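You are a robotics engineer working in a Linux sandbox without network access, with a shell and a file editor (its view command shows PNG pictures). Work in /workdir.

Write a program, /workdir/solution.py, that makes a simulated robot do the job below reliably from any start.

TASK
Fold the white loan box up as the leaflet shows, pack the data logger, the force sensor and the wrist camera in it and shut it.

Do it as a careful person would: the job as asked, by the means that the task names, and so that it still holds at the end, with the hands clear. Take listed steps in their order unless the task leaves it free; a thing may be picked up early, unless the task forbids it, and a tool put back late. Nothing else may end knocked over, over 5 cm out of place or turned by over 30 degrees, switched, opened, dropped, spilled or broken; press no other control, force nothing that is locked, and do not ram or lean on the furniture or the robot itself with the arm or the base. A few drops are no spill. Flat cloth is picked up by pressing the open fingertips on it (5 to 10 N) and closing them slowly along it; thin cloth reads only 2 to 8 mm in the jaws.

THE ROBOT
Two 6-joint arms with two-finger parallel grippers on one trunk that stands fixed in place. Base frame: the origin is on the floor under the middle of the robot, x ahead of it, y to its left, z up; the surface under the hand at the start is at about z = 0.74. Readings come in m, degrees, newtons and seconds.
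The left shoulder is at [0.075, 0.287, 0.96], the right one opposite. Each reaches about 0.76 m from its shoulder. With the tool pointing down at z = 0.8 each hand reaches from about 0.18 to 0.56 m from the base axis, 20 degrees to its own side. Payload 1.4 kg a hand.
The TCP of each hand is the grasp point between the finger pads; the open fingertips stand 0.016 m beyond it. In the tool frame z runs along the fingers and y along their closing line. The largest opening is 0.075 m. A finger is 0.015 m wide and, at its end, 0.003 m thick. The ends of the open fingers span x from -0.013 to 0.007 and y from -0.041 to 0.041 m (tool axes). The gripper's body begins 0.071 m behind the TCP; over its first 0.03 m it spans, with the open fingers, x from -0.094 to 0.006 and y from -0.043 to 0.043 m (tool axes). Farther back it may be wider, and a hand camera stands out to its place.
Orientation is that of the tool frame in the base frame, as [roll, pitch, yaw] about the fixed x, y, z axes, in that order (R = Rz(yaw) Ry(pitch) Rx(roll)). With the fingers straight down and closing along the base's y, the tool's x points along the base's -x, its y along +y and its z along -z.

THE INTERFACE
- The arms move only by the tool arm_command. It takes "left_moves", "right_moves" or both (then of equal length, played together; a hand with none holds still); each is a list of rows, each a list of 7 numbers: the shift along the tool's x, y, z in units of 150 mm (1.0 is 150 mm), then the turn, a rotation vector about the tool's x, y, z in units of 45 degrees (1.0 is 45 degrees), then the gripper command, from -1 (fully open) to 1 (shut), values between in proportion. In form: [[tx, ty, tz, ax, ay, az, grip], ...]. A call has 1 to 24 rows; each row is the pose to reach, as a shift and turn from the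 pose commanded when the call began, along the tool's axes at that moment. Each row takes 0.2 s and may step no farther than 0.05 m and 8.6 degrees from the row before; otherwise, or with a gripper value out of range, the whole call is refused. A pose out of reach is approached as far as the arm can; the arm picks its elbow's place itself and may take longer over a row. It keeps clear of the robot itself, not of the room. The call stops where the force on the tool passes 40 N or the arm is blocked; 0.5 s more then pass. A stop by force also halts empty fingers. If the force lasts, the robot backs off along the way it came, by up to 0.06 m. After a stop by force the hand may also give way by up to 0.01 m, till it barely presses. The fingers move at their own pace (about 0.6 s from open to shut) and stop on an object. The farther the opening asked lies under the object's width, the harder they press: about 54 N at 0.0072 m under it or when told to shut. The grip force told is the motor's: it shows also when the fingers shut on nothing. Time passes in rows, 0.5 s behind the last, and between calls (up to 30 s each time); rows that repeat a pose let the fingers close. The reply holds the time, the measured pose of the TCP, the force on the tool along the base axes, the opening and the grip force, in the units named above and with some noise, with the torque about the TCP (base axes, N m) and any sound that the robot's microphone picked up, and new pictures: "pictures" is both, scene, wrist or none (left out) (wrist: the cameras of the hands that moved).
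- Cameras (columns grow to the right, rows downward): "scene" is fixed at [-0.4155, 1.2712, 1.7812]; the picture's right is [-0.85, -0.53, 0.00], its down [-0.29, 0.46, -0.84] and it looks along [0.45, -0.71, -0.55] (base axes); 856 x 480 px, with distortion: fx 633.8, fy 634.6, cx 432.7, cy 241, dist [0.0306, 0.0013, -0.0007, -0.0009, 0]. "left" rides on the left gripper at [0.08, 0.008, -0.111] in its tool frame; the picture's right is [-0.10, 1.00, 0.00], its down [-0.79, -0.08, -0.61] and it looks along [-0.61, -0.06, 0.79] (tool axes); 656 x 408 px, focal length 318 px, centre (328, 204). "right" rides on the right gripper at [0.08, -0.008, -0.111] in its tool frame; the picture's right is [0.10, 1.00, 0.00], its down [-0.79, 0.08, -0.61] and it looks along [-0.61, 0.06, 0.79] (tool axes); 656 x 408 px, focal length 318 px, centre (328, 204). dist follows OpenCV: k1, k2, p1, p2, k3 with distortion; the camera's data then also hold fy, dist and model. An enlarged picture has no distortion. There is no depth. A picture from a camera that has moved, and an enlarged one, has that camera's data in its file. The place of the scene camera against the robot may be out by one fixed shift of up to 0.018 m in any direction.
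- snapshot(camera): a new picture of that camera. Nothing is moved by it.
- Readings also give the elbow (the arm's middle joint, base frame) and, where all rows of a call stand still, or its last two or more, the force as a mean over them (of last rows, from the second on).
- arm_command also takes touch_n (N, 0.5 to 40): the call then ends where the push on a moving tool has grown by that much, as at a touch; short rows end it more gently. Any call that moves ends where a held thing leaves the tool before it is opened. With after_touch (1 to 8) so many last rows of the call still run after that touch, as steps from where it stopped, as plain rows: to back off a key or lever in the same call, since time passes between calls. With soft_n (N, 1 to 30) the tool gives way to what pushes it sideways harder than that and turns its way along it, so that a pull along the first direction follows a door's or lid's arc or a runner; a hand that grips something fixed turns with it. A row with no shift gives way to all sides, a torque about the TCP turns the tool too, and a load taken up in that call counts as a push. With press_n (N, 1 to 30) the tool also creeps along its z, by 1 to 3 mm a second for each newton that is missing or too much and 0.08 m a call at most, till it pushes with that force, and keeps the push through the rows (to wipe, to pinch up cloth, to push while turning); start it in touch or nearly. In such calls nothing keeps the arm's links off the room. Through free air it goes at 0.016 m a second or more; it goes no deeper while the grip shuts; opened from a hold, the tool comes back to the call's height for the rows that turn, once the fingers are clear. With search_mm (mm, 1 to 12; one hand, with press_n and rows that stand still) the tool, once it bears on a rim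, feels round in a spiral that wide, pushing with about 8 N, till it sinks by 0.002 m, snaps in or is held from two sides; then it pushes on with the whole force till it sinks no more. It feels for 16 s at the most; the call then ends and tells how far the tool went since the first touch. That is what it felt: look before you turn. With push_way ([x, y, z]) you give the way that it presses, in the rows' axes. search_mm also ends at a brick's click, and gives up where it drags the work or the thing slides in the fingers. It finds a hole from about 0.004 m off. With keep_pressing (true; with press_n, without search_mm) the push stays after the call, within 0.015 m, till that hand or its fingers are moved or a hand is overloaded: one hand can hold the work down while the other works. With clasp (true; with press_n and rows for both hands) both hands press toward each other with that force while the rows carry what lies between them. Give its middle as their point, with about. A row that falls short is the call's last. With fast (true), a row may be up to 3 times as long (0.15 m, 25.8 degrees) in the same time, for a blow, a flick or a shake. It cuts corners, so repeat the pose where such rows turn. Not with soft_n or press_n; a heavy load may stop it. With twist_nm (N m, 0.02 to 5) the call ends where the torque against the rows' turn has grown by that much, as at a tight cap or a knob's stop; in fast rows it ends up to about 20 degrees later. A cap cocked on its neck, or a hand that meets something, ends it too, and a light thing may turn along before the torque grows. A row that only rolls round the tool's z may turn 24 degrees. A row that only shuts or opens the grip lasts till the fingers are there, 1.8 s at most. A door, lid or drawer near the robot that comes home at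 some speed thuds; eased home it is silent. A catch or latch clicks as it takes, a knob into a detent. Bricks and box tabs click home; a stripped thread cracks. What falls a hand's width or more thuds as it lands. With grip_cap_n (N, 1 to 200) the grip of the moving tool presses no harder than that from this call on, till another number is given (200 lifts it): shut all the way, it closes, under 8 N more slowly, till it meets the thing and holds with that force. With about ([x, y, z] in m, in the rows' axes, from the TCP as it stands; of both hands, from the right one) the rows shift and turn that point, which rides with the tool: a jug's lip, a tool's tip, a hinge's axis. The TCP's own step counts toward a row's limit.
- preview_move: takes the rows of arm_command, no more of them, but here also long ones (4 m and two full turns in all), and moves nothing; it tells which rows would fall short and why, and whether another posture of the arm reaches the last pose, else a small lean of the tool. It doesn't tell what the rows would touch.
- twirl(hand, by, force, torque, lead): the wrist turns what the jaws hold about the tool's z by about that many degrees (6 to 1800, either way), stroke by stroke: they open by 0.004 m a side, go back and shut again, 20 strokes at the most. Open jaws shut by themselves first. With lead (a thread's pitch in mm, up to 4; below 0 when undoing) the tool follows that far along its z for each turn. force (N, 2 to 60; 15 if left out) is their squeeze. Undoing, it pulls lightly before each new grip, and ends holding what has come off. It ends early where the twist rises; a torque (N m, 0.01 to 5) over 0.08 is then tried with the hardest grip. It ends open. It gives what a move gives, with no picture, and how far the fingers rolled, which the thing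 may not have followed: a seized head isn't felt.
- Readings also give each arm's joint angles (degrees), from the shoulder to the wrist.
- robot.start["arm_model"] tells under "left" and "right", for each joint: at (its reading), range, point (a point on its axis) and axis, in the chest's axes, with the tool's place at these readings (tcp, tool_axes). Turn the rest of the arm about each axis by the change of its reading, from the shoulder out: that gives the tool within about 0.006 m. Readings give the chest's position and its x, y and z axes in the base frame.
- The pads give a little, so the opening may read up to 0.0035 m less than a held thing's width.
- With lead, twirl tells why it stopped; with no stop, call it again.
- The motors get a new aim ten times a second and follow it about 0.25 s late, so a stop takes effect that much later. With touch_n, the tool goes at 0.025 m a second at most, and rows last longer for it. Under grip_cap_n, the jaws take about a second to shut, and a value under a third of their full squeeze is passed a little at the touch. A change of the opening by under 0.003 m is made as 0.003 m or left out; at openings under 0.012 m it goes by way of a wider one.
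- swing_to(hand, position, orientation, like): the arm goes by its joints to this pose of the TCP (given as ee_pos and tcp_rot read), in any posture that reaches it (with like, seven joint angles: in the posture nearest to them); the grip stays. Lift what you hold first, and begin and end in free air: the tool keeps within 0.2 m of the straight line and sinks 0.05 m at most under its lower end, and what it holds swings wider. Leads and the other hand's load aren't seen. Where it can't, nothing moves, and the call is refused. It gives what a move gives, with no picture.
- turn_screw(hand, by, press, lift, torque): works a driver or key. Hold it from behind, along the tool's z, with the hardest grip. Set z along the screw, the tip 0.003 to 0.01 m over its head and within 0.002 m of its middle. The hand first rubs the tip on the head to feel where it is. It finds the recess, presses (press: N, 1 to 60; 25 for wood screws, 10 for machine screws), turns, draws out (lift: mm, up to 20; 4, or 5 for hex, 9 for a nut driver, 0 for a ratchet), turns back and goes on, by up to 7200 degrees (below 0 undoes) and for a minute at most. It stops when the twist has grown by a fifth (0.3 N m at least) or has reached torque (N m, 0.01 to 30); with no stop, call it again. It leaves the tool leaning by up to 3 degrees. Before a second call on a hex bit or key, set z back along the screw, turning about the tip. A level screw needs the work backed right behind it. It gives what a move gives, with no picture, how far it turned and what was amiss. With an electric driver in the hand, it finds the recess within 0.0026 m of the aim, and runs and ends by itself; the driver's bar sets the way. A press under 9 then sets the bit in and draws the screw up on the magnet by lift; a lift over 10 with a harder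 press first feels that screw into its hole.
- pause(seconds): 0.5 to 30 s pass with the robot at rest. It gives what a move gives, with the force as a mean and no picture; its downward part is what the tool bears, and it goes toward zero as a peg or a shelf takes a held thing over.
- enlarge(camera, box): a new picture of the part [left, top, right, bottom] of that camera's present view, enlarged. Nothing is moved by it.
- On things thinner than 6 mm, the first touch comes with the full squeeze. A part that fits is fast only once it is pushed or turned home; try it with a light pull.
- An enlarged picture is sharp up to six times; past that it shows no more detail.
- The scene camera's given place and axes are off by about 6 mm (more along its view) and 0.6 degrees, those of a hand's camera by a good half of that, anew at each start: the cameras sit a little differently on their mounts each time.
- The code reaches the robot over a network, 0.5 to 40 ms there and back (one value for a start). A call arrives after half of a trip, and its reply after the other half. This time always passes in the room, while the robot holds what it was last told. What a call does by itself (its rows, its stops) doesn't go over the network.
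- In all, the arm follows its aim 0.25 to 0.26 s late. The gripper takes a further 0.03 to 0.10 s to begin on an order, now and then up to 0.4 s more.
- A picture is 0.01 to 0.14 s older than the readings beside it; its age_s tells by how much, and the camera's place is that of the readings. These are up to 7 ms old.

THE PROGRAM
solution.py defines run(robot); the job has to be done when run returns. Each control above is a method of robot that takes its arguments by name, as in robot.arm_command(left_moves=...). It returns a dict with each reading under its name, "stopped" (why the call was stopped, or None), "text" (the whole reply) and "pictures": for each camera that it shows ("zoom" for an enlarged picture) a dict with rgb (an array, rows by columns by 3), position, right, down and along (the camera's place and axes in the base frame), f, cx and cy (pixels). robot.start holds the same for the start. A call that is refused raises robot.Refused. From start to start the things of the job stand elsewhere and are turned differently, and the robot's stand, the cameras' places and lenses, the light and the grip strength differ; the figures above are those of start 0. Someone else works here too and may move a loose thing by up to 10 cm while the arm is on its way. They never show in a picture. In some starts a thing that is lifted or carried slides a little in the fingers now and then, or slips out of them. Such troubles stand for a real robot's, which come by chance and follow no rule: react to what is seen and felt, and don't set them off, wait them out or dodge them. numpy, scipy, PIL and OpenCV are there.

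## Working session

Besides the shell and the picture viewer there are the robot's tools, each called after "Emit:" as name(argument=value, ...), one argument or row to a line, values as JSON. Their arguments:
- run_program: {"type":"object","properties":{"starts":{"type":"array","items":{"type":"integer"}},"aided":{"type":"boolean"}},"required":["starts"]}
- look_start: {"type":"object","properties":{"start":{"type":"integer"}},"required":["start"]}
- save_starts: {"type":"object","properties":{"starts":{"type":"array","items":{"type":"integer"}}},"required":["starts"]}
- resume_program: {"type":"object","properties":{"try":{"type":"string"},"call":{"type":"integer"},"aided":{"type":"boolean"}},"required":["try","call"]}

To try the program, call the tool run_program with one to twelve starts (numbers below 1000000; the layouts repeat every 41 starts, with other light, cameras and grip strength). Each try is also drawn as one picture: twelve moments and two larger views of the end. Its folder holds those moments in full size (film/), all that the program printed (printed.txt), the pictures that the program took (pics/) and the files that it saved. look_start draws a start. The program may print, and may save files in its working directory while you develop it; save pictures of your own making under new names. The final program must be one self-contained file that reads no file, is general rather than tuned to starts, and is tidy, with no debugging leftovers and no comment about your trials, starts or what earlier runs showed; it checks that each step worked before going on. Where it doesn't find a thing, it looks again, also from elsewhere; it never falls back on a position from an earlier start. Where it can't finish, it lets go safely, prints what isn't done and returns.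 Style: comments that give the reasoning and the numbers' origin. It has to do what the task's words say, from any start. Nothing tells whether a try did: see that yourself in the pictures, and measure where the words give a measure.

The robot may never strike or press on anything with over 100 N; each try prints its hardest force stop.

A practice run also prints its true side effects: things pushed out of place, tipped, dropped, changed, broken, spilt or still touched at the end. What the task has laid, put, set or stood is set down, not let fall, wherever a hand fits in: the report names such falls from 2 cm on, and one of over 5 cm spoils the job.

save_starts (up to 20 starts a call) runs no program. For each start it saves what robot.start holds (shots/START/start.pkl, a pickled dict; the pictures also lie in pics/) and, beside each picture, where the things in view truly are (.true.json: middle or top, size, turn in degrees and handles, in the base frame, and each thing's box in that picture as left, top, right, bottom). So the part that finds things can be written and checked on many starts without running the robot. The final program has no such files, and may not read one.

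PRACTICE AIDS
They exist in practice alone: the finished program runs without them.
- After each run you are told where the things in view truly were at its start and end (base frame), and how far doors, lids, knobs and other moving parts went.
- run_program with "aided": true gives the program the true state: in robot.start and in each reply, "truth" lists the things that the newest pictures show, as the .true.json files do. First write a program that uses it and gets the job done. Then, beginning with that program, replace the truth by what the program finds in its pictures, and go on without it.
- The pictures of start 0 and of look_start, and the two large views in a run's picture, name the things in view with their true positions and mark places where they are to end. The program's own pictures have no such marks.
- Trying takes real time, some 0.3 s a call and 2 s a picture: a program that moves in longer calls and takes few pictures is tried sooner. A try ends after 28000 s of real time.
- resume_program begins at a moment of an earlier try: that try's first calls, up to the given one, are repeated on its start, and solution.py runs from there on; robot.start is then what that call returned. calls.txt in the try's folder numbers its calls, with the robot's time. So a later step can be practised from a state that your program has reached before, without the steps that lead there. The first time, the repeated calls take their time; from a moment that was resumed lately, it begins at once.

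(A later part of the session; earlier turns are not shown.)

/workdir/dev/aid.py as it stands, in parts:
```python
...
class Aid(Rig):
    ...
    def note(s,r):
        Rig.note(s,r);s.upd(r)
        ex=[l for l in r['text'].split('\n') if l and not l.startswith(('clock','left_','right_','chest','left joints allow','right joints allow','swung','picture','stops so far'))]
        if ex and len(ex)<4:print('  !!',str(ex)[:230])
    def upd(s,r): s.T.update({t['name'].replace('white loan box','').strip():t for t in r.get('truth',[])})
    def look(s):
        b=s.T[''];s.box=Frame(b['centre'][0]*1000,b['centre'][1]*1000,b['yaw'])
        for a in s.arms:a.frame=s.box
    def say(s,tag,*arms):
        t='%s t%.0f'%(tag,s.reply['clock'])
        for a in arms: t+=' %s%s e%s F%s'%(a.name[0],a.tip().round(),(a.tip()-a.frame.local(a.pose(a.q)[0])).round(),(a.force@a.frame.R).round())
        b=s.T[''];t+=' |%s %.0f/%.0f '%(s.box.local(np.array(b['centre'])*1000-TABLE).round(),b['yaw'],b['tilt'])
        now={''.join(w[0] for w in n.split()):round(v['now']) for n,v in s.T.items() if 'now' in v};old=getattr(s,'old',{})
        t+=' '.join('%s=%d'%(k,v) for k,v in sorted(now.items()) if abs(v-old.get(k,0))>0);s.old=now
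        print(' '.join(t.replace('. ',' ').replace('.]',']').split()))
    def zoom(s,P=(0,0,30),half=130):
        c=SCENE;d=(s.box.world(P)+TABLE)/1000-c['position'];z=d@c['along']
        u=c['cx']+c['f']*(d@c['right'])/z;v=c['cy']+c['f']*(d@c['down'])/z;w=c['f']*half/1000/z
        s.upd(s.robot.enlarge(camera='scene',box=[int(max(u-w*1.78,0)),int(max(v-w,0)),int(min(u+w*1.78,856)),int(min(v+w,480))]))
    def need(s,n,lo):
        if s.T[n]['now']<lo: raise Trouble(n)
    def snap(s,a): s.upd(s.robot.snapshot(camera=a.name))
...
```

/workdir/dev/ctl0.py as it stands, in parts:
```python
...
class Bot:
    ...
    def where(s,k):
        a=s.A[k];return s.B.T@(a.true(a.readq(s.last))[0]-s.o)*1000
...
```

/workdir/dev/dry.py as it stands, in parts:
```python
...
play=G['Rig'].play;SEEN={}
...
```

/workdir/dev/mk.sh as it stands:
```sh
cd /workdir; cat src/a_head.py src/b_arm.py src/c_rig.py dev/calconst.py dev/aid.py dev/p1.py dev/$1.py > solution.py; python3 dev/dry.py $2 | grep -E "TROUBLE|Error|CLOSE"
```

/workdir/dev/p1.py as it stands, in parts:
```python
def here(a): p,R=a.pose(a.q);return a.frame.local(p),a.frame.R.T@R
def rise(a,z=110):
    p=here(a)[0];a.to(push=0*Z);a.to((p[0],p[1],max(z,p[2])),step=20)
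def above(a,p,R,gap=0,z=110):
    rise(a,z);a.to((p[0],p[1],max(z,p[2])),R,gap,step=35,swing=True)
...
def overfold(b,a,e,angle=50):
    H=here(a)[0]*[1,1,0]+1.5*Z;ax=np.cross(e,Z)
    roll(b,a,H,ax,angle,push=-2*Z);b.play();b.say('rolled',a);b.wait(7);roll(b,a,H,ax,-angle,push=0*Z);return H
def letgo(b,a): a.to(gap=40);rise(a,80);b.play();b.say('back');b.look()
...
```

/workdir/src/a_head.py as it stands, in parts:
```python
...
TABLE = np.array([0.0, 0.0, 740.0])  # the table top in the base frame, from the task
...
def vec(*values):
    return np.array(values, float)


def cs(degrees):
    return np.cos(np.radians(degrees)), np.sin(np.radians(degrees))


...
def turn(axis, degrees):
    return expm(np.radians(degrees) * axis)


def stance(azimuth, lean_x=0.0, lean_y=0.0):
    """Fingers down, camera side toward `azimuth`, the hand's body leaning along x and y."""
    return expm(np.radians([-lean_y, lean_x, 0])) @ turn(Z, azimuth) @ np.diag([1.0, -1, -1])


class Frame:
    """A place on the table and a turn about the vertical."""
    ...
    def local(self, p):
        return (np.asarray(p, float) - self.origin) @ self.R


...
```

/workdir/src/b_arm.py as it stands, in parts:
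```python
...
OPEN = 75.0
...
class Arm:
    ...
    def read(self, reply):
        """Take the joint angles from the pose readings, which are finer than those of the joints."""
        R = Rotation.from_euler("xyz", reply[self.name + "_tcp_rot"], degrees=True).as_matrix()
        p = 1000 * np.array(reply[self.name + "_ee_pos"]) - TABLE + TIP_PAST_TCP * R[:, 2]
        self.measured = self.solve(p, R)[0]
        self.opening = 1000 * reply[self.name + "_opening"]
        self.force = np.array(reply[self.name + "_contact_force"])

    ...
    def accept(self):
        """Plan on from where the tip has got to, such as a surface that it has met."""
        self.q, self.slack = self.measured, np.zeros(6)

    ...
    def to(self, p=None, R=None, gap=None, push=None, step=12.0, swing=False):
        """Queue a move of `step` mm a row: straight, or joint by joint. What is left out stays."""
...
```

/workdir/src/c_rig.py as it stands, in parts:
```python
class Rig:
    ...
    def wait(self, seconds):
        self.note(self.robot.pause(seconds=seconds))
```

View /tmp/m.png

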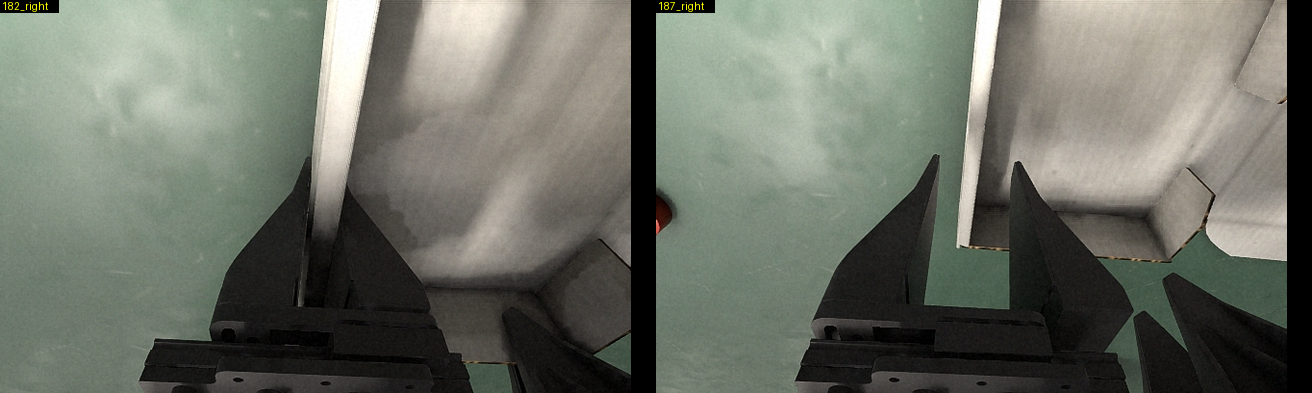

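```bash
cd /workdir && grep -ihE "sound|click|heard|thud|micro" runs/*/printed.txt | sort | uniq -c | sort -rn | head; grep -h "twisted\|rolled\|^free\|^back" runs/045*/printed.txt runs/046*/printed.txt | cut -c1-150; sed -n 136,147p runs/047_start23/calls.txt; python3 - <<'E'
import pickle
L=pickle.load(open('/workdir/runs/031_start23/log.pkl','rb'))
print(len(L)); r=L[5][1]; print(list(r.keys())); print(r['text'][:1500])
print([t for t in r['truth'] if 'wing' in t['name']][:1]); print([t for t in r['truth'] if 'logger' in t['name']][:1])
E
grep -n "HALF" -A6 dev/vis0.py | head -20
```

```text
free t102 |[0 0 2] -2/0 rlw=1
rolled t122 l[52 54 31] e[ 0 -1 3] F[-1 1 6] |[0 0 3] -2/1 bw=1 lbe=1 rbe=-3 rfe=-2 rs=138
back t157 |[-11 1 2] 0/0 bw=0 fw=1 l=0 lfe=1 ls=23 rs=82
rolled t180 l[-54 46 21] e[11 -2 2] F[ 0 -0 6] |[13 -2 3] 0/1 bw=1 fw=0 lbe=-1 lfe=-1 ls=136
back t192 |[-6 2 2] -1/0 bw=0 ls=80
twisted t208 r[ 43 -57 17] e[-23 -12 1] F[1 2 2] |[-9 2 2] -6/1 bw=-2 fw=1 l=2 rfe=123 rs=80
free t219 |[-9 2 2] -7/0 bw=0 fw=0 l=0 rfe=72 rs=78
twisted t228 r[-69 -48 26] e[-3 2 -1] F[-1 0 3] |[-4 -1 3] -8/1 bw=-4 fw=1 l=3 lfe=142 ls=89
free t238 |[-4 -1 2] -8/0 bw=-1 l=1 lfe=84 ls=81
twisted t254 l[49 65 23] e[-20 14 2] F[ 1 2 -0] |[-11 -5 3] -1/1 bw=1 fw=-4 iw=1 rbe=123 rs=78 wt=3
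free t264 |[-12 -6 2] 0/0 bw=0 fw=0 ls=80 rbe=72 rs=75 wt=0
twisted t274 l[-69 55 26] e[-2 4 -1] F[ 1 0 -0] |[-2 1 2] 0/0 bw=0 fw=0 lbe=142
free t284 |[-2 1 2] 0/0 lbe=84 ls=81
twisted t303 r[ 59 -41 26] e[-5 -1 -3] F[ 2 7 -2] |[0 0 9] 0/5 bw=-23 fw=5 l=18 rfe=140 rs=84
free t313 |[ 0 -3 4] 0/2 bw=-7 fw=1 l=6 rfe=83 rs=79
twisted t328 l[49 54 25] e[-13 11 -5] F[-0 -3 -2] |[-9 5 6] 3/3 bw=3 fw=-14 iw=3 rbe=138 rs=79 wt=8
free t338 |[-9 6 3] 3/1 bw=-4 fw=1 iw=1 rbe=82 rs=77 wt=1
free t375 |[-3 0 2] 3/1 bw=-3 fw=51 iw=38 lfe=84 ls=81 rfe=83 rs=82 wt=51
136 361.9 s arm_command
137 363.1 s arm_command
138 364.2 s arm_command
139 365.4 s arm_command
140 367.4 s arm_command
141 368.6 s arm_command
142 368.6 s snapshot
143 372.1 s pause
144 373.5 s arm_command
145 376.0 s arm_command
146 376.1 s snapshot
3
3:HALF=np.array([(0,-182.6),(30.3,-182.6),(31.8,-185.6),(63.7,-185.6),(65,-182.6),(81,-182.6),(84,-131.6),(88,-131.4),(88,-84),(89.8,-84),(89.8,-136.8),(124,-136.8),(133.8,-117.2),(133.8,-79),(135.7,-79),(135.7,78.5),(134,78.5),(134,114.8),(124.5,134.2),(90,134.2),(90,80),(87,80),(87,130.7),(83.2,131),(84,136.8),(96.5,142.8),(106.3,152.2),(115.3,165.5),(123.7,182),(123.8,261.4),(83.5,276.3),(83.2,283.3),(77.8,283.3),(65.8,324.3),(0,324.3)])/1000
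4-def outline(step=.006):
5-    P=[];N=[]
6-    slot=np.array([(29.4,-76.4),(29.4,-71.9),(65.8,-71.9),(65.8,-76.4),(29.4,-76.4)])/1000
7:    for C in (HALF,):
8-        for a,b in zip(C[:-1],C[1:]):
9-            L=np.linalg.norm(b-a)
10-            if L<.01 or (.086<a[0]<.091 and .086<b[0]<.091): continue
11-            n=int(L/step); d=(b-a)/L
12-            for k in range(n):
13-                p=a+(b-a)*(k+.5)/nTraceback (most recent call last):
  File "<stdin>", line 3, in <module>
IndexError: list index out of range
```

```bash
cd /workdir; python3 - <<'E'
import pickle
L=pickle.load(open('/workdir/runs/031_start23/log.pkl','rb'))
r=L[-1][1]; print(list(r.keys())); print(r.get('text','')[:900])
r=L[0][1]
print([t for t in r['truth'] if 'wing' in t['name']][:1]); print([t for t in r['truth'] if 'logger' in t['name']][:1])
E
```

```text
['stopped', 'text', '2.76 times; it has an f, cx and cy of its own', 'truth', 'pictures']
2.76 times; it has an f, cx and cy of its own
[{'name': 'white loan box left lid wing', 'centre': [0.278, 0.315, 0.741], 'handles': [[0.262, 0.325, 0.741]], 'moves': 'turns', 'axis': [-0.12, 0.99, 0.0], 'pivot': [0.297, 0.315, 0.741], 'now': 0.0, 'shut_open': [90.0, 0.0]}]
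[{'name': 'data logger', 'centre': [0.292, -0.13, 0.75], 'size': [0.072, 0.044, 0.02], 'yaw': -66.0, 'tilt': 0, 'foot_top_z': [0.74, 0.76]}]
```

```bash
cd /workdir && python3 - <<'E'
s=open('dev/aid.py').read()
s=s.replace("        if ex and len(ex)<4:print('  !!',str(ex)[:230])\n","        if ex and len(ex)<4:print('  !!',str(ex)[:230])\n        for l in r['text'].split('\\n'):\n            if any(w in l for w in('sound','click','thud','heard')):print('  SOUND',l[:150])\n")
open('dev/aid.py','w').write(s)
E
cat >> dev/p1.py <<'E'
def hold_front(b,R,lean,u=0):
    S=stance(180,lean);above(R,(u,-78,0),S,40,75);R.to((u,-78,18));b.play();R.to(gap=0);b.play();R.accept();b.say('front held %.1f'%R.opening,R);return here(R)
def wing(b,L,R,s,rho=55,over=56):
    p,S=hold_front(b,R,8 if s>0 else -42);low=124 if s>0 else 90
    def B(t,P): return turn(Y,-s*t)@P+vec(.6*t,0,low*cs(t)[1]+min(t,8))
    for t in np.linspace(0,rho,12)[1:]: R.to(B(t,p),turn(Y,-s*t)@S,step=20)
    H=vec(s*82,222,1.5);G=stance(90,0,15);above(L,B(rho,H),G,OPEN,B(rho,H)[2]+70);b.play();b.snap(L);b.say('rolled',R)
    print('wing at',b.box.local(np.array(b.T['right lid wing' if s>0 else 'left lid wing']['pivot'])*1000-TABLE),B(rho,H))
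    L.to(B(rho,H)+(s*12,0,14));b.play();L.to(B(rho,H)+14*Z,gap=0);b.play();b.say('gripped %.1f'%L.opening,L)
    for t in np.linspace(rho,0,12)[1:]: R.to(B(t,p),turn(Y,-s*t)@S,step=40);L.to(B(t,H)+14*Z,step=40)
    b.play();b.say('down',L,R);R.to(gap=40);rise(R,75);b.play();L.accept();b.snap(L)
    overfold(b,L,s*X,over);letgo(b,L)
E
cat > dev/e18.py <<'E'
def main(b,L,R):
    above(L,(0,220,0),stance(90,0,15),OPEN,120);b.play()
    above(R,(0,-78,0),stance(250,0,-10),0,80);R.to((0,-78,52),step=5);R.to(push=-16*Z);b.play();b.say('top pressed',R);b.wait(2);rise(R,80);b.play();b.say('free');b.look()
    wing(b,L,R,1);wing(b,L,R,-1);b.zoom((0,100,30),200)
E
sh dev/mk.sh e18 342,83,3
```

```text
CLOSE shelf 30 aims 191 hands 192 joint 1 [('main', 4), ('wing', -5)]Traceback (most recent call last):
  File "/workdir/dev/dry.py", line 49, in <module>
    G['run'](M())
    ~~~~~~~~^^^^^
  File "/workdir/solution.py", line 300, in run
    try: main(b,b.left,b.right)
         ~~~~^^^^^^^^^^^^^^^^^^
  File "/workdir/solution.py", line 408, in main
    wing(b,L,R,1);wing(b,L,R,-1);b.zoom((0,100,30),200)
    ~~~~^^^^^^^^^
  File "/workdir/solution.py", line 400, in wing
    print('wing at',b.box.local(np.array(b.T['right lid wing' if s>0 else 'left lid wing']['pivot'])*1000-TABLE),B(rho,H))
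                                         ~~~^^^^^^^^^^^^^^^^^^^^^^^^^^^^^^^^^^^^^^^^^^^^^^
KeyError: 'right lid wing'
```

```bash
cd /workdir && python3 - <<'E'
s=open('dev/p1.py').read()
s=s.replace("    print('wing at',b.box.local(np.array(b.T['right lid wing' if s>0 else 'left lid wing']['pivot'])*1000-TABLE),B(rho,H))\n","    print('wing at',b.where('right lid wing' if s>0 else 'left lid wing'),B(rho,H))\n")
s=s.replace("G=stance(90,0,15);above(L,B(rho,H),G,OPEN,B(rho,H)[2]+70)","G=stance(90,0,15);above(L,B(rho,H),G,OPEN,B(rho,H)[2]+60)")
open('dev/p1.py','w').write(s)
s=open('dev/aid.py').read()
s=s.replace("    def need(","    def where(s,n): return s.box.local(np.array(s.T[n]['pivot'])*1000-TABLE).round() if n in s.T else None\n    def need(")
open('dev/aid.py','w').write(s)
E
sh dev/mk.sh e18 342,83,3
```

```text
TROUBLE the left hand cannot reach [402. 304.   5.] [301, 409, 405, 376, 373, 202]
```

```bash
cd /workdir && for p in 342,0,0 380,0,0 400,40,0 400,-30,0 430,0,0; do echo "== $p"; python3 dev/dry.py $p | grep -E "TROUBLE|Error|CLOSE"; done
```

```text
== 342,0,0
CLOSE shelf 17 aims 183 hands 181 joint 4 [('main', 4), ('wing', 0), ('overfold', -29)]
== 380,0,0
CLOSE shelf 66 aims 192 hands 192 joint 1 [('main', 4), ('wing', -5)]
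TROUBLE the left hand cannot reach [301. 224.   7.] [301, 409, 405, 376, 373, 202]
== 400,40,0
TROUBLE the left hand cannot reach [479. 262. 238.] [301, 409, 400, 308, 202]
== 400,-30,0
TROUBLE the left hand cannot reach [479. 192. 238.] [301, 409, 400, 308, 202]
== 430,0,0
TROUBLE the left hand cannot reach [509. 222. 238.] [301, 409, 400, 308, 202]
```

```bash
cd /workdir && python3 - <<'E'
s=open('dev/p1.py').read()
s=s[:s.index('def wing(')]+'''def wing(b,L,R,s,goal,over=56):
    p,S=hold_front(b,R,8 if s>0 else -28);low,rho,lean=(90,55,0) if s>0 else (124,36,-20);L.frame=R.frame=b.box=goal
    def B(t,P): return turn(Y,-s*t)@P+vec(.5*t,0,low*cs(t)[1]+min(t,8))
    for t in np.linspace(8,rho,8): R.to(B(t,p),turn(Y,-s*t)@S,step=20)
    H=vec(s*82,222,1.5);G=stance(90,lean,15);up=turn(Y,lean)@Z;above(L,B(rho,H)+50*up,G,OPEN,B(rho,H)[2]+50);b.play();b.snap(L);b.say('rolled',R)
    print('wing at',b.where('right lid wing' if s>0 else 'left lid wing'),B(rho,H))
    L.to(B(rho,H)+turn(Y,lean)@(s*12,0,14));b.play();L.to(B(rho,H)+14*up,gap=0);b.play();b.say('gripped %.1f'%L.opening,L)
    for t in np.linspace(rho,0,12)[1:]: R.to(B(t,p),turn(Y,-s*t)@S,step=40);L.to(B(t,H)+14*turn(Y,lean*t/rho)@Z,stance(90,lean*t/rho,15),step=40)
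    b.play();b.say('down',L,R);R.to(gap=40);rise(R,75);b.play();L.accept();b.snap(L)
    overfold(b,L,s*X,over);letgo(b,L)
'''
open('dev/p1.py','w').write(s)
E
cat > dev/e18.py <<'E'
def main(b,L,R):
    above(L,(-100,220,0),stance(90,0,15),OPEN,190);b.play()
    above(R,(0,-78,0),stance(250,0,-10),0,80);R.to((0,-78,52),step=5);R.to(push=-16*Z);b.play();b.say('top pressed',R);b.wait(2);rise(R,80);b.play();b.say('free');b.look()
    wing(b,L,R,-1,Frame(340,10,0))
    L.to((0,222,190));b.play()
    wing(b,L,R,1,Frame(370,-10,0));b.zoom((0,100,30),200)
E
sh dev/mk.sh e18 342,83,3
```

```text
CLOSE shelf 13 aims 181 hands 180 joint 25 [('main', 4), ('wing', -1)]
```

```bash
cd /workdir && sed -i 's/Frame(340,10,0)/Frame(350,10,0)/' dev/e18.py && sh dev/mk.sh e18 342,83,3
```

```text
CLOSE shelf 29 aims 181 hands 178 joint 0 [('main', 4), ('wing', 0), ('overfold', -29)]
```

Emit:
resume_program(
  try="047_start23",
  call=146,
  aided=true,
)

```text
start 23: the program ran to its end; ended at 379 s after 4 calls; force stops 0; side effects: none; picture: runs/048_start23/film.png
truly, at the start (base frame, m): white loan box middle [0.402, 0.118, 0.741], turned 7.0 degrees; data logger middle [0.292, -0.13, 0.75], turned -66.0 degrees; white loan box inside top [0.402, 0.12, 0.743], turned 7.0 degrees; force sensor middle [0.478, -0.267, 0.75], turned 37.0 degrees; wrist camera middle [0.465, -0.187, 0.75], turned -157.0 degrees; white loan box inner wall middle [0.421, -0.042, 0.741], turned to 0.0 degrees (shut 90.0, open 0.0); white loan box left side middle [0.292, 0.105, 0.741], turned to 0.0 degrees (shut 90.0, open 0.0); white loan box wall top middle [0.418, -0.015, 0.741], turned to -0.0 degrees (shut 90.0, open 0.0); white loan box left front ear middle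 [0.304, -0.001, 0.741], turned to -0.0 degrees (shut 90.0, open 0.0); white loan box left back ear middle [0.28, 0.21, 0.741], turned to 0.0 degrees (shut 90.0, open 0.0); white loan box front wall middle [0.415, 0.013, 0.741], turned to -0.0 degrees (shut 90.0, open 0.0); white loan box back wall middle [0.39, 0.224, 0.741], turned to -0.0 degrees (shut 90.0, open 0.0); white loan box left lid wing middle [0.278, 0.315, 0.741], turned to 0.0 degrees (shut 90.0, open 0.0); white loan box right front ear middle [0.525, 0.024, 0.741], turned to -0.0 degrees (shut 90.0, open 0.0); white loan box lid middle [0.378, 0.324, 0.741], turned to 0.0 degrees (shut 90.0, open 0.0); white loan box right side middle [0.513, 0.131, 0.741], turned to 0.0 degrees (shut 90.0, open 0.0)
truly, at the end (base frame, m): white loan box middle [0.342, 0.083, 0.742], turned 3.0 degrees; data logger middle [0.294, -0.268, 0.75], turned -179.0 degrees; white loan box inside top [0.342, 0.085, 0.744], turned 3.0 degrees; force sensor middle [0.478, -0.267, 0.75], turned 37.0 degrees; white loan box wall top middle [0.347, 0.004, 0.792], turned to 69.7 degrees (shut 90.0, open 0.0); white loan box inner wall middle [0.347, 0.008, 0.769], turned to 108.4 degrees (shut 90.0, open 0.0); white loan box front wall middle [0.347, 0.001, 0.766], turned to 89.8 degrees (shut 90.0, open 0.0); white loan box right front ear middle [0.404, 0.007, 0.767], turned to 89.6 degrees (shut 90.0, open 0.0); white loan box right side middle [0.429, 0.087, 0.767], turned to 89.0 degrees (shut 90.0, open 0.0); white loan box left side middle [0.255, 0.078, 0.767], turned to 88.3 degrees (shut 90.0, open 0.0); white loan box right back ear middle [0.398, 0.168, 0.768], turned to 82.2 degrees (shut 90.0, open 0.0); white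 loan box left back ear middle [0.278, 0.161, 0.769], turned to 83.4 degrees (shut 90.0, open 0.0); white loan box back wall middle [0.337, 0.189, 0.742], turned to -2.9 degrees (shut 90.0, open 0.0); white loan box right lid wing middle [0.432, 0.298, 0.745], turned to 1.3 degrees (shut 90.0, open 0.0); white loan box lid middle [0.331, 0.29, 0.744], turned to 4.1 degrees (shut 90.0, open 0.0); white loan box left lid wing middle [0.23, 0.287, 0.746], turned to 5.3 degrees (shut 90.0, open 0.0)
truly, parts that move: white loan box inner wall turns from 90 (shut) to 0 (open) degrees: 0 at the start, 0 to 108.8 on the way, 108.4 at the end; white loan box left side turns from 90 (shut) to 0 (open) degrees: 0 at the start, 0 to 89.8 on the way, 88.3 at the end; white loan box wall top turns from 90 (shut) to 0 (open) degrees: -0 at the start, -0 to 94.5 on the way, 69.7 at the end; white loan box left front ear turns from 90 (shut) to 0 (open) degrees: -0 at the start, -0 to 97.4 on the way, 89.6 at the end; white loan box left back ear turns from 90 (shut) to 0 (open) degrees: 0 at the start, 0 to 83.5 on the way, 83.4 at the end; white loan box front wall turns from 90 (shut) to 0 (open) degrees: -0 at the start, -0 to 90.6 on the way, 89.8 at the end; white loan box back wall turns from 90 (shut) to 0 (open) degrees: -0 at the start, -4.5 to -0 on the way, -2.9 at the end; white loan box left lid wing turns from 90 (shut) to 0 (open) degrees: 0 at the start, 0 to 5.3 on the way, 5.3 at the end
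  !! ['taken']
  !! ['left hand out of reach, approached as far as the arm can: row 4 (row 4: the arm would meet the other arm; short by 0.004 m and 0.0 degrees)']
TROUBLE a move fell short [301, 407, 256]
end t379 l[ 93 49 147] e[0 0 0] F[-0 -1 -1] r[ 1 -80 83] e[-3 -2 -7] F[-1 -1 -1] |[0 0 2] 3/1 bw=-3 fw=90 iw=108 l=4 lbe=83 ls=88 rbe=82 rfe=90 rlw=1 rs=89 wt=70
```

```bash
cd /workdir && sed -i 's/    above(L,(-100,220,0)/    L.to((60,200,110));above(L,(-100,220,0)/' dev/e18.py && sh dev/mk.sh e18 342,83,3
```

```text
CLOSE shelf 29 aims 181 hands 178 joint 0 [('main', 4), ('wing', 0), ('overfold', -29)]
```

Emit:
resume_program(
  try="047_start23",
  call=146,
  aided=true,
)

```text
start 23: the program ran to its end; ended at 408 s after 16 calls; force stops 0; side effects: loan box left dust is still touched; picture: runs/049_start23/film.png
truly, at the start (base frame, m): white loan box middle [0.402, 0.118, 0.741], turned 7.0 degrees; data logger middle [0.292, -0.13, 0.75], turned -66.0 degrees; white loan box inside top [0.402, 0.12, 0.743], turned 7.0 degrees; force sensor middle [0.478, -0.267, 0.75], turned 37.0 degrees; wrist camera middle [0.465, -0.187, 0.75], turned -157.0 degrees; white loan box inner wall middle [0.421, -0.042, 0.741], turned to 0.0 degrees (shut 90.0, open 0.0); white loan box left side middle [0.292, 0.105, 0.741], turned to 0.0 degrees (shut 90.0, open 0.0); white loan box wall top middle [0.418, -0.015, 0.741], turned to -0.0 degrees (shut 90.0, open 0.0); white loan box left front ear middle [0.304, -0.001, 0.741], turned to -0.0 degrees (shut 90.0, open 0.0); white loan box left back ear middle [0.28, 0.21, 0.741], turned to 0.0 degrees (shut 90.0, open 0.0); white loan box front wall middle [0.415, 0.013, 0.741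], turned to -0.0 degrees (shut 90.0, open 0.0); white loan box back wall middle [0.39, 0.224, 0.741], turned to -0.0 degrees (shut 90.0, open 0.0); white loan box left lid wing middle [0.278, 0.315, 0.741], turned to 0.0 degrees (shut 90.0, open 0.0); white loan box right front ear middle [0.525, 0.024, 0.741], turned to -0.0 degrees (shut 90.0, open 0.0); white loan box lid middle [0.378, 0.324, 0.741], turned to 0.0 degrees (shut 90.0, open 0.0); white loan box right side middle [0.513, 0.131, 0.741], turned to 0.0 degrees (shut 90.0, open 0.0)
truly, at the end (base frame, m): white loan box middle [0.355, 0.002, 0.743], turned 0.0 degrees; data logger middle [0.294, -0.268, 0.75], turned -179.0 degrees; white loan box inside top [0.355, 0.004, 0.744], turned 0.0 degrees; force sensor middle [0.478, -0.267, 0.75], turned 37.0 degrees; wrist camera middle [0.387, -0.268, 0.75], turned 180.0 degrees; white loan box left lid wing middle [0.274, 0.213, 0.76], turned to 89.5 degrees (shut 90.0, open 0.0); white loan box wall top middle [0.354, -0.077, 0.792], turned to 69.7 degrees (shut 90.0, open 0.0); white loan box inner wall middle [0.354, -0.072, 0.769], turned to 108.6 degrees (shut 90.0, open 0.0); white loan box front wall middle [0.354, -0.079, 0.766], turned to 89.8 degrees (shut 90.0, open 0.0); white loan box right front ear middle [0.412, -0.077, 0.767], turned to 89.6 degrees (shut 90.0, open 0.0); white loan box lid middle [0.356, 0.21, 0.741], turned to 2.3 degrees (shut 90.0, open 0.0); white loan box lid flap middle [0.356, 0.306, 0.742], turned to 1.4 degrees (shut 90.0, open 0.0); white loan box left side middle [0.267, 0.003, 0.767], turned to 88.3 degrees (shut 90.0, open 0.0); white loan box right side middle [0.442, 0.002, 0.767], turned to 88.3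 degrees (shut 90.0, open 0.0); white loan box left back ear middle [0.295, 0.084, 0.769], turned to 83.3 degrees (shut 90.0, open 0.0); white loan box back wall middle [0.355, 0.109, 0.742], turned to -3.0 degrees (shut 90.0, open 0.0)
truly, parts that move: white loan box inner wall turns from 90 (shut) to 0 (open) degrees: 0 at the start, 0 to 108.7 on the way, 108.6 at the end; white loan box left side turns from 90 (shut) to 0 (open) degrees: 0 at the start, 0 to 88.4 on the way, 88.3 at the end; white loan box wall top turns from 90 (shut) to 0 (open) degrees: -0 at the start, -0 to 72.1 on the way, 69.7 at the end; white loan box left front ear turns from 90 (shut) to 0 (open) degrees: -0 at the start, -0 to 89.7 on the way, 89.6 at the end; white loan box left back ear turns from 90 (shut) to 0 (open) degrees: 0 at the start, 0 to 83.4 on the way, 83.3 at the end; white loan box front wall turns from 90 (shut) to 0 (open) degrees: -0 at the start, -0 to 90.3 on the way, 89.8 at the end; white loan box back wall turns from 90 (shut) to 0 (open) degrees: -0 at the start, -4.8 to -0 on the way, -3 at the end; white loan box left lid wing turns from 90 (shut) to 0 (open) degrees: 0 at the start, 0 to 90.7 on the way, 89.5 at the end
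  !! ['taken']
top pressed t388 r[ -3 -80 48] e[-3 -2 -4] F[ 0 -1 18] |[0 0 2] 3/1 bw=-3 fw=90 iw=108 lbe=83 lfe=90 llw=5 ls=88 rbe=82 rfe=90 rlw=1 rs=89 wt=70
free t393 |[0 0 2] 3/1
front held 8.4 t398 r[ -2 -79 16] e[0 0 0] F[ 0 -1 2] |[ 1 -3 2] 3/0 bw=-2 rs=88 wt=72
rolled t401 r[ 32 -80 90] e[ 6 -1 -5] F[-2 -2 -1] |[24 -4 76] 0/34 bw=-5 iw=109 l=5
wing at [-48. 203. 117.] [-47.5 222.  130.3]
gripped 1.9 t403 l[-54 222 141] e[-2 0 -2] F[-3 -0 0] |[24 -7 79] 0/35 bw=-3 iw=108 l=1 llw=35
down t406 l[-77 222 27] e[ 5 0 12] F[-5 4 21] r[ -0 -83 18] e[ 1 -4 3] F[ 2 -2 2] |[ 4 -7 5] 0/1 bw=-2 iw=109 l=2 lf=1 llw=91
TROUBLE the left hand cannot reach [294. 232.  16.] [301, 409, 405, 376, 373, 202]
end t408 l[-77 222 27] e[-20 -0 9] F[-6 2 23] r[ 3 -76 76] e[4 3 1] F[ 0 0 -1] |[ 5 -8 3] 0/1 bw=-3 llw=90 wt=70
```

```bash
cd /workdir && python3 - <<'E'
s=open('dev/p1.py').read()
s=s[:s.index('def wing(')]+'''def wing(b,L,R,s,goal,over=56):
    p,S=hold_front(b,R,8 if s>0 else -28);low,rho,lean=(90,55,0) if s>0 else (124,40,-15);L.frame=R.frame=b.box=goal
    def B(t,P): return turn(Y,-s*t)@P+vec(.5*t,0,low*cs(t)[1]+min(t,8))
    for t in np.linspace(8,rho,8): R.to(B(t,p),turn(Y,-s*t)@S,step=20)
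    H=vec(s*82,222,1.5);G=stance(90,0,30);Q=turn(Y,lean);up=Q@Z;P=B(rho,H)-10*Z;above(L,P+55*up,Q@G,OPEN,P[2]+55);b.play();b.snap(L);b.say('rolled',R)
    print('wing at',b.where('right lid wing' if s>0 else 'left lid wing'),P)
    L.to(P+Q@(s*12,0,16));b.play();L.to(P+16*up,gap=0);b.play();b.say('gripped %.1f'%L.opening,L)
    for t in np.linspace(rho,0,12)[1:]: Q=turn(Y,lean*t/rho);R.to(B(t,p),turn(Y,-s*t)@S,step=40);L.to(B(t,H)+20*Q@Z,Q@G,step=40)
    b.play();b.say('down',L,R);R.to(gap=40);rise(R,75);L.to(push=-5*Z);b.play();L.accept();b.snap(L)
    overfold(b,L,s*X,over);letgo(b,L)
'''
open('dev/p1.py','w').write(s)
E
sed -i 's/Frame(350,10,0)/Frame(340,10,0)/' dev/e18.py; sh dev/mk.sh e18 342,83,3
```

```text
CLOSE shelf 13 aims 209 hands 208 joint 23 [('main', 4), ('wing', -1)]
```

```bash
cd /workdir && sed -i 's/Frame(340,10,0)/Frame(346,0,0)/' dev/e18.py; sh dev/mk.sh e18 342,83,3
```

```text
(no output)
```

Emit:
resume_program(
  try="047_start23",
  call=146,
  aided=true,
)

```text
start 23: the program ran to its end; ended at 453 s after 32 calls; force stops 0; side effects: none; picture: runs/050_start23/film.png
truly, at the start (base frame, m): white loan box middle [0.402, 0.118, 0.741], turned 7.0 degrees; data logger middle [0.292, -0.13, 0.75], turned -66.0 degrees; white loan box inside top [0.402, 0.12, 0.743], turned 7.0 degrees; force sensor middle [0.478, -0.267, 0.75], turned 37.0 degrees; wrist camera middle [0.465, -0.187, 0.75], turned -157.0 degrees; white loan box inner wall middle [0.421, -0.042, 0.741], turned to 0.0 degrees (shut 90.0, open 0.0); white loan box left side middle [0.292, 0.105, 0.741], turned to 0.0 degrees (shut 90.0, open 0.0); white loan box wall top middle [0.418, -0.015, 0.741], turned to -0.0 degrees (shut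 90.0, open 0.0); white loan box left front ear middle [0.304, -0.001, 0.741], turned to -0.0 degrees (shut 90.0, open 0.0); white loan box left back ear middle [0.28, 0.21, 0.741], turned to 0.0 degrees (shut 90.0, open 0.0); white loan box front wall middle [0.415, 0.013, 0.741], turned to -0.0 degrees (shut 90.0, open 0.0); white loan box back wall middle [0.39, 0.224, 0.741], turned to -0.0 degrees (shut 90.0, open 0.0); white loan box left lid wing middle [0.278, 0.315, 0.741], turned to 0.0 degrees (shut 90.0, open 0.0); white loan box right front ear middle [0.525, 0.024, 0.741], turned to -0.0 degrees (shut 90.0, open 0.0); white loan box lid middle [0.378, 0.324, 0.741], turned to 0.0 degrees (shut 90.0, open 0.0); white loan box right side middle [0.513, 0.131, 0.741], turned to 0.0 degrees (shut 90.0, open 0.0)
truly, at the end (base frame, m): white loan box middle [0.377, 0.042, 0.743], turned 1.0 degrees; data logger middle [0.294, -0.268, 0.75], turned -179.0 degrees; white loan box inside top [0.377, 0.043, 0.744], turned 1.0 degrees; force sensor middle [0.478, -0.267, 0.75], turned 37.0 degrees; wrist camera middle [0.387, -0.268, 0.75], turned 180.0 degrees; white loan box inner wall middle [0.38, -0.084, 0.783], turned to 53.9 degrees (shut 90.0, open 0.0); white loan box right lid wing middle [0.457, 0.253, 0.761], turned to 85.8 degrees (shut 90.0, open 0.0); white loan box front wall middle [0.379, -0.064, 0.748], turned to 16.7 degrees (shut 90.0, open 0.0); white loan box left front ear middle [0.316, -0.045, 0.771], turned to 76.8 degrees (shut 90.0, open 0.0); white loan box right front ear middle [0.442, -0.047, 0.769], turned to 67.5 degrees (shut 90.0, open 0.0); white loan box right back ear middle [0.439, 0.124, 0.772], turned to 81.9 degrees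 (shut 90.0, open 0.0); white loan box lid middle [0.374, 0.249, 0.742], turned to 3.6 degrees (shut 90.0, open 0.0); white loan box back wall middle [0.376, 0.148, 0.743], turned to -4.4 degrees (shut 90.0, open 0.0); white loan box left side middle [0.287, 0.04, 0.767], turned to 79.9 degrees (shut 90.0, open 0.0); white loan box lid flap middle [0.372, 0.345, 0.743], turned to 1.2 degrees (shut 90.0, open 0.0); white loan box left lid wing middle [0.29, 0.25, 0.761], turned to 85.6 degrees (shut 90.0, open 0.0)
truly, parts that move: white loan box inner wall turns from 90 (shut) to 0 (open) degrees: 0 at the start, 0 to 108.7 on the way, 53.9 at the end; white loan box left side turns from 90 (shut) to 0 (open) degrees: 0 at the start, 0 to 88.4 on the way, 79.9 at the end; white loan box wall top turns from 90 (shut) to 0 (open) degrees: -0 at the start, -0 to 71.8 on the way, 37 at the end; white loan box left front ear turns from 90 (shut) to 0 (open) degrees: -0 at the start, -0 to 89.7 on the way, 76.8 at the end; white loan box left back ear turns from 90 (shut) to 0 (open) degrees: 0 at the start, 0 to 83.4 on the way, 83.1 at the end; white loan box front wall turns from 90 (shut) to 0 (open) degrees: -0 at the start, -0 to 90.3 on the way, 16.7 at the end; white loan box back wall turns from 90 (shut) to 0 (open) degrees: -0 at the start, -6.4 to -0 on the way, -4.4 at the end; white loan box left lid wing turns from 90 (shut) to 0 (open) degrees: 0 at the start, 0 to 145.6 on the way, 85.6 at the end
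  !! ['taken']
top pressed t388 r[ -3 -80 48] e[-3 -2 -4] F[ 1 0 19] |[0 0 2] 3/1 bw=-3 fw=90 iw=108 lbe=83 lfe=90 llw=5 ls=88 rbe=82 rfe=90 rlw=1 rs=89 wt=70
free t393 |[0 0 2] 3/1
front held 8.4 t398 r[ -2 -79 16] e[0 0 0] F[ 1 -1 2] |[ 1 -3 2] 3/0 bw=-2 rs=88 wt=72
rolled t401 r[ 29 -82 97] e[ 1 -2 -4] F[-3 -1 -0] |[22 -4 84] 0/39 iw=109 l=4
wing at [-45. 203. 130.] [-41.9 222.  131.6]
gripped 2.2 t403 l[-44 222 147] e[ 2 -0 0] F[-3 -0 -1] |[24 -8 84] -1/39 l=2 llw=35
down t406 l[-84 224 21] e[-2 2 -1] F[-0 0 3] r[ -4 -82 16] e[-2 -3 1] F[ 0 -0 2] |[-1 -6 2] 0/0 iw=108 l=1 llw=90
rolled t410 l[-65 224 14] e[ 3 -0 2] F[ 0 -1 5] |[ 1 -5 2] 0/1 bw=-3 fw=52 iw=64 l=2 llw=146 ls=82 rfe=84 rs=83 wt=48
back t422 |[-11 -2 3] 0/1 bw=-4 iw=63 l=3 llw=86 rfe=83 rs=82
front held 1.9 t429 r[ -5 -79 19] e[0 0 0] F[0 1 3] |[-5 55 3] 0/1 bw=-5 fw=1 iw=53 l=4 ls=81 rfe=67 wt=37
rolled t432 r[ -0 -83 83] e[-10 -3 -5] F[1 1 0] |[10 52 71] 3/52 fw=3 lfe=77 ls=80
wing at [ 54. 262. 133.] [ 73.3 222.  139.8]
gripped 1.9 t434 l[ 69 219 155] e[-4 -3 -1] F[ 3 -1 1] |[22 52 72] 2/53 bw=-6 fw=10 iw=47 l=2 rfe=68 rlw=35 wt=35
down t437 l[ 75 220 23] e[-7 -2 1] F[-0 -0 4] r[ -4 -82 19] e[ 1 -3 1] F[-2 -2 2] |[-5 53 5] 1/2 fw=2 iw=54 l=3 lf=1 rlw=88 wt=36
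rolled t441 l[ 62 220 16] e[ 2 -1 4] F[-2 2 5] |[-1 53 3] 0/1 bw=-4 fw=16 rlw=145 wt=37
back t453 |[ 7 52 3] 1/1 fw=17 l=4 rlw=86
```

```bash
cd /workdir
cat > dev/e19.py <<'E'
def main(b,L,R):
    L.to((60,200,110));b.play()
    def tell(): print([(n,b.T[n]['now'],b.T[n]['pivot'],b.T[n]['centre']) for n in('wall top','inner wall')])
    for u,v in((0,-73),(0,-69)):
        above(R,(u,v,0),stance(260,0,-5),0,70);R.to((u,v,52),step=5);R.to(push=-10*Z);b.play();b.say('top pressed',R);R.to(push=-25*Z);b.play();b.say('top pressed',R);rise(R,70);b.play();b.say('free');tell()
    above(L,(0,60,0),stance(90,0,0),OPEN,30);L.to((0,30,15));above(R,(0,-200,0),stance(200),0,100);b.play();b.snap(L)
    b.robot.enlarge(camera='left',box=[128,60,528,310])
E
sh dev/mk.sh e19 342,83,3
```

```text
(no output)
```

Emit:
resume_program(
  try="047_start23",
  call=146,
  aided=true,
)

```text
start 23: the program ran to its end; ended at 398 s after 11 calls; force stops 0; side effects: loan box right back ear is still touched; picture: runs/051_start23/film.png
truly, at the start (base frame, m): white loan box middle [0.402, 0.118, 0.741], turned 7.0 degrees; data logger middle [0.292, -0.13, 0.75], turned -66.0 degrees; white loan box inside top [0.402, 0.12, 0.743], turned 7.0 degrees; force sensor middle [0.478, -0.267, 0.75], turned 37.0 degrees; wrist camera middle [0.465, -0.187, 0.75], turned -157.0 degrees; white loan box inner wall middle [0.421, -0.042, 0.741], turned to 0.0 degrees (shut 90.0, open 0.0); white loan box left side middle [0.292, 0.105, 0.741], turned to 0.0 degrees (shut 90.0, open 0.0); white loan box wall top middle [0.418, -0.015, 0.741], turned to -0.0 degrees (shut 90.0, open 0.0); white loan box left front ear middle [0.304, -0.001, 0.741], turned to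 -0.0 degrees (shut 90.0, open 0.0); white loan box left back ear middle [0.28, 0.21, 0.741], turned to 0.0 degrees (shut 90.0, open 0.0); white loan box front wall middle [0.415, 0.013, 0.741], turned to -0.0 degrees (shut 90.0, open 0.0); white loan box back wall middle [0.39, 0.224, 0.741], turned to -0.0 degrees (shut 90.0, open 0.0); white loan box left lid wing middle [0.278, 0.315, 0.741], turned to 0.0 degrees (shut 90.0, open 0.0); white loan box right front ear middle [0.525, 0.024, 0.741], turned to -0.0 degrees (shut 90.0, open 0.0); white loan box lid middle [0.378, 0.324, 0.741], turned to 0.0 degrees (shut 90.0, open 0.0); white loan box right side middle [0.513, 0.131, 0.741], turned to 0.0 degrees (shut 90.0, open 0.0)
truly, at the end (base frame, m): white loan box middle [0.338, 0.074, 0.742], turned 3.0 degrees; data logger middle [0.294, -0.268, 0.75], turned -179.0 degrees; white loan box inside top [0.338, 0.075, 0.743], turned 3.0 degrees; force sensor middle [0.478, -0.267, 0.75], turned 37.0 degrees; wrist camera middle [0.387, -0.268, 0.75], turned 180.0 degrees; white loan box back wall middle [0.334, 0.18, 0.742], turned to -0.1 degrees (shut 90.0, open 0.0); white loan box left back ear middle [0.275, 0.152, 0.767], turned to 83.4 degrees (shut 90.0, open 0.0); white loan box right back ear middle [0.398, 0.14, 0.765], turned to 121.5 degrees (shut 90.0, open 0.0); white loan box wall top middle [0.342, -0.005, 0.792], turned to 70.0 degrees (shut 90.0, open 0.0); white loan box left side middle [0.251, 0.07, 0.766], turned to 88.3 degrees (shut 90.0, open 0.0); white loan box right side middle [0.424, 0.078, 0.766], turned to 91.8 degrees (shut 90.0, open 0.0); white loan box front wall middle [0.342, -0.008, 0.766], turned to 89.7 degrees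 (shut 90.0, open 0.0); white loan box inner wall middle [0.342, 0.0, 0.769], turned to 107.5 degrees (shut 90.0, open 0.0); white loan box right front ear middle [0.398, -0.002, 0.765], turned to 89.6 degrees (shut 90.0, open 0.0); white loan box left front ear middle [0.284, -0.007, 0.767], turned to 89.6 degrees (shut 90.0, open 0.0); white loan box lid middle [0.329, 0.281, 0.746], turned to 3.3 degrees (shut 90.0, open 0.0)
truly, parts that move: white loan box inner wall turns from 90 (shut) to 0 (open) degrees: 0 at the start, 0 to 108.4 on the way, 107.5 at the end; white loan box left side turns from 90 (shut) to 0 (open) degrees: 0 at the start, 0 to 88.4 on the way, 88.3 at the end; white loan box wall top turns from 90 (shut) to 0 (open) degrees: -0 at the start, -0 to 70.5 on the way, 70 at the end; white loan box left front ear turns from 90 (shut) to 0 (open) degrees: -0 at the start, -0 to 89.6 on the way, 89.6 at the end; white loan box left back ear turns from 90 (shut) to 0 (open) degrees: 0 at the start, 0 to 83.4 on the way, 83.4 at the end; white loan box front wall turns from 90 (shut) to 0 (open) degrees: -0 at the start, -0 to 89.8 on the way, 89.7 at the end; white loan box back wall turns from 90 (shut) to 0 (open) degrees: -0 at the start, -2.9 to -0 on the way, -0.1 at the end; white loan box left lid wing turns from 90 (shut) to 0 (open) degrees: 0 at the start, 0 to 0 on the way, 0 at the end
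  !! ['taken']
top pressed t386 r[ -3 -75 51] e[-3 -2 -1] F[ 0 -1 14] |[0 0 2] 3/1 bw=-3 fw=90 iw=108 l=4 lbe=83 lfe=90 ls=88 rbe=82 rfe=90 rlw=1 rs=89 wt=70
top pressed t387 r[ -6 -77 47] e[-6 -4 -5] F[ 1 -0 27] |[0 0 2] 3/1
free t389 |[0 0 2] 3/1
[('wall top', 70.0, [0.347, 0.001, 0.79], [0.347, 0.004, 0.792]), ('inner wall', 107.9, [0.347, 0.007, 0.793], [0.346, 0.008, 0.769])]
top pressed t392 r[ -2 -70 51] e[-2 -1 -1] F[-1 -1 13] |[0 0 2] 3/1
top pressed t393 r[ -5 -71 47] e[-5 -2 -5] F[ 1 2 28] |[0 0 2] 3/1 iw=107
free t395 |[0 0 2] 3/1 iw=108
[('wall top', 70.1, [0.347, 0.0, 0.79], [0.347, 0.004, 0.792]), ('inner wall', 107.5, [0.347, 0.007, 0.793], [0.346, 0.008, 0.769])]
  !! ['left hand out of reach, approached as far as the arm can: row 9 (row 9: the arm would meet the other arm; short by 0.013 m and 1.0 degrees)']
TROUBLE a move fell short [301, 411, 256]
end t398 l[-4 59 29] e[0 0 0] F[-1 -0 2] r[ 4 -163 99] e[0 0 0] F[ 3 1 -1] |[-4 -9 2] 3/0 bw=0 l=3 rbe=122 rs=92
```

```bash
cd /workdir && cat > dev/e19.py <<'E'
def main(b,L,R):
    L.to((60,200,110));b.play()
    def tell(t): print(t,'%.1f'%R.opening,b.reply['right_grip_force'],[b.T[n]['now'] for n in('front wall','wall top','inner wall')])
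    above(R,(0,-78,0),stance(180),30,60);R.to((0,-78,10));b.play()
    for cap in (3,5,7.5,12,20):
        R.to(gap=0);b.play(grip_cap_n=cap);tell('cap %g'%cap);b.wait(1.5);tell('  later')
        if b.T['wall top']['now']>80:break
        R.to(gap=20);b.play();tell('  open')
    R.to(gap=30);b.play();tell('open');R.to(gap=0);b.play(grip_cap_n=200);tell('hard');R.to(gap=30);b.play();tell('open');rise(R,80);b.play();b.say('free')
E
sh dev/mk.sh e19 342,83,3
```

```text
(no output)
```

Emit:
resume_program(
  try="047_start23",
  call=146,
  aided=true,
)

```text
start 23: the program ran to its end; ended at 416 s after 23 calls; force stops 0; side effects: loan box front is still touched; loan box inner is still touched; picture: runs/052_start23/film.png
truly, at the start (base frame, m): white loan box middle [0.402, 0.118, 0.741], turned 7.0 degrees; data logger middle [0.292, -0.13, 0.75], turned -66.0 degrees; white loan box inside top [0.402, 0.12, 0.743], turned 7.0 degrees; force sensor middle [0.478, -0.267, 0.75], turned 37.0 degrees; wrist camera middle [0.465, -0.187, 0.75], turned -157.0 degrees; white loan box inner wall middle [0.421, -0.042, 0.741], turned to 0.0 degrees (shut 90.0, open 0.0); white loan box left side middle [0.292, 0.105, 0.741], turned to 0.0 degrees (shut 90.0, open 0.0); white loan box wall top middle [0.418, -0.015, 0.741], turned to -0.0 degrees (shut 90.0, open 0.0); white loan box left front ear middle [0.304, -0.001, 0.741], turned to -0.0 degrees (shut 90.0, open 0.0); white loan box left back ear middle [0.28, 0.21, 0.741], turned to 0.0 degrees (shut 90.0, open 0.0); white loan box front wall middle [0.415, 0.013, 0.741], turned to -0.0 degrees (shut 90.0, open 0.0); white loan box back wall middle [0.39, 0.224, 0.741],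 turned to -0.0 degrees (shut 90.0, open 0.0); white loan box left lid wing middle [0.278, 0.315, 0.741], turned to 0.0 degrees (shut 90.0, open 0.0); white loan box right front ear middle [0.525, 0.024, 0.741], turned to -0.0 degrees (shut 90.0, open 0.0); white loan box lid middle [0.378, 0.324, 0.741], turned to 0.0 degrees (shut 90.0, open 0.0); white loan box right side middle [0.513, 0.131, 0.741], turned to 0.0 degrees (shut 90.0, open 0.0)
truly, at the end (base frame, m): white loan box middle [0.345, 0.071, 0.797], turned 3.0 degrees; data logger middle [0.294, -0.268, 0.75], turned -179.0 degrees; white loan box inside top [0.345, 0.073, 0.798], turned 3.0 degrees; force sensor middle [0.478, -0.267, 0.75], turned 37.0 degrees; wrist camera middle [0.387, -0.268, 0.75], turned 180.0 degrees; white loan box inner wall middle [0.348, 0.012, 0.839], turned to 90.3 degrees (shut 90.0, open 0.0); white loan box front wall middle [0.349, -0.005, 0.836], turned to 87.7 degrees (shut 90.0, open 0.0); white loan box wall top middle [0.349, 0.001, 0.861], turned to 63.6 degrees (shut 90.0, open 0.0); white loan box left front ear middle [0.291, -0.004, 0.836], turned to 89.4 degrees (shut 90.0, open 0.0); white loan box right front ear middle [0.407, 0.002, 0.836], turned to 89.4 degrees (shut 90.0, open 0.0); white loan box left side middle [0.258, 0.071, 0.821], turned to 88.1 degrees (shut 90.0, open 0.0); white loan box right side middle [0.432, 0.08, 0.821], turned to 88.1 degrees (shut 90.0, open 0.0); white loan box right lid wing middle [0.435, 0.283, 0.759], turned to 1.3 degrees (shut 90.0, open 0.0); white loan box lid middle [0.334, 0.275, 0.759], turned to 5.3 degrees (shut 90.0, open 0.0); white loan box right back ear middle [0.401, 0.16, 0.807], turned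 to 81.5 degrees (shut 90.0, open 0.0); white loan box lid flap middle [0.329, 0.37, 0.745], turned to 0.4 degrees (shut 90.0, open 0.0)
truly, parts that move: white loan box inner wall turns from 90 (shut) to 0 (open) degrees: 0 at the start, 0 to 110.4 on the way, 90.3 at the end; white loan box left side turns from 90 (shut) to 0 (open) degrees: 0 at the start, 0 to 88.4 on the way, 88.1 at the end; white loan box wall top turns from 90 (shut) to 0 (open) degrees: -0 at the start, -0 to 72 on the way, 63.6 at the end; white loan box left front ear turns from 90 (shut) to 0 (open) degrees: -0 at the start, -0 to 89.9 on the way, 89.4 at the end; white loan box left back ear turns from 90 (shut) to 0 (open) degrees: 0 at the start, 0 to 83.4 on the way, 82.8 at the end; white loan box front wall turns from 90 (shut) to 0 (open) degrees: -0 at the start, -0 to 90 on the way, 87.7 at the end; white loan box back wall turns from 90 (shut) to 0 (open) degrees: -0 at the start, -2.9 to -0 on the way, -2.9 at the end; white loan box left lid wing turns from 90 (shut) to 0 (open) degrees: 0 at the start, 0 to 0 on the way, 0 at the end
  !! ['taken']
cap 3 12.1 4.2 [89.6, 69.8, 106.4]
  later 12.1 4.2 [89.7, 69.8, 106.5]
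  open 20.5 2.0 [88.8, 68.7, 97.6]
cap 5 14.6 3.2 [89.4, 71.0, 102.6]
  later 14.6 3.7 [89.4, 71.0, 102.6]
  open 11.5 7.7 [89.7, 69.7, 107.3]
cap 7.5 8.4 37.5 [90.0, 69.7, 110.4]
  later 8.4 37.1 [90.0, 69.7, 110.4]
  open 19.8 1.9 [88.8, 68.3, 99.0]
cap 12 8.7 33.8 [90.0, 70.1, 110.0]
  later 8.7 34.7 [90.0, 70.1, 110.0]
  open 19.8 1.7 [88.8, 68.4, 98.7]
cap 20 9.0 19.0 [90.0, 71.9, 108.3]
  later 9.0 19.3 [89.9, 72.0, 108.1]
  open 19.8 0.1 [89.8, 69.7, 108.7]
open 29.8 0.1 [89.8, 69.7, 108.7]
hard 8.4 55.7 [90.0, 71.8, 108.5]
open 30.4 0.7 [87.7, 64.8, 88.3]
free t416 |[ 2 -11 57] 3/10 bw=-3 fw=88 iw=90 l=5 lbe=83 lfe=89 ls=88 rbe=82 rfe=89 rlw=1 rs=88 wt=64
```

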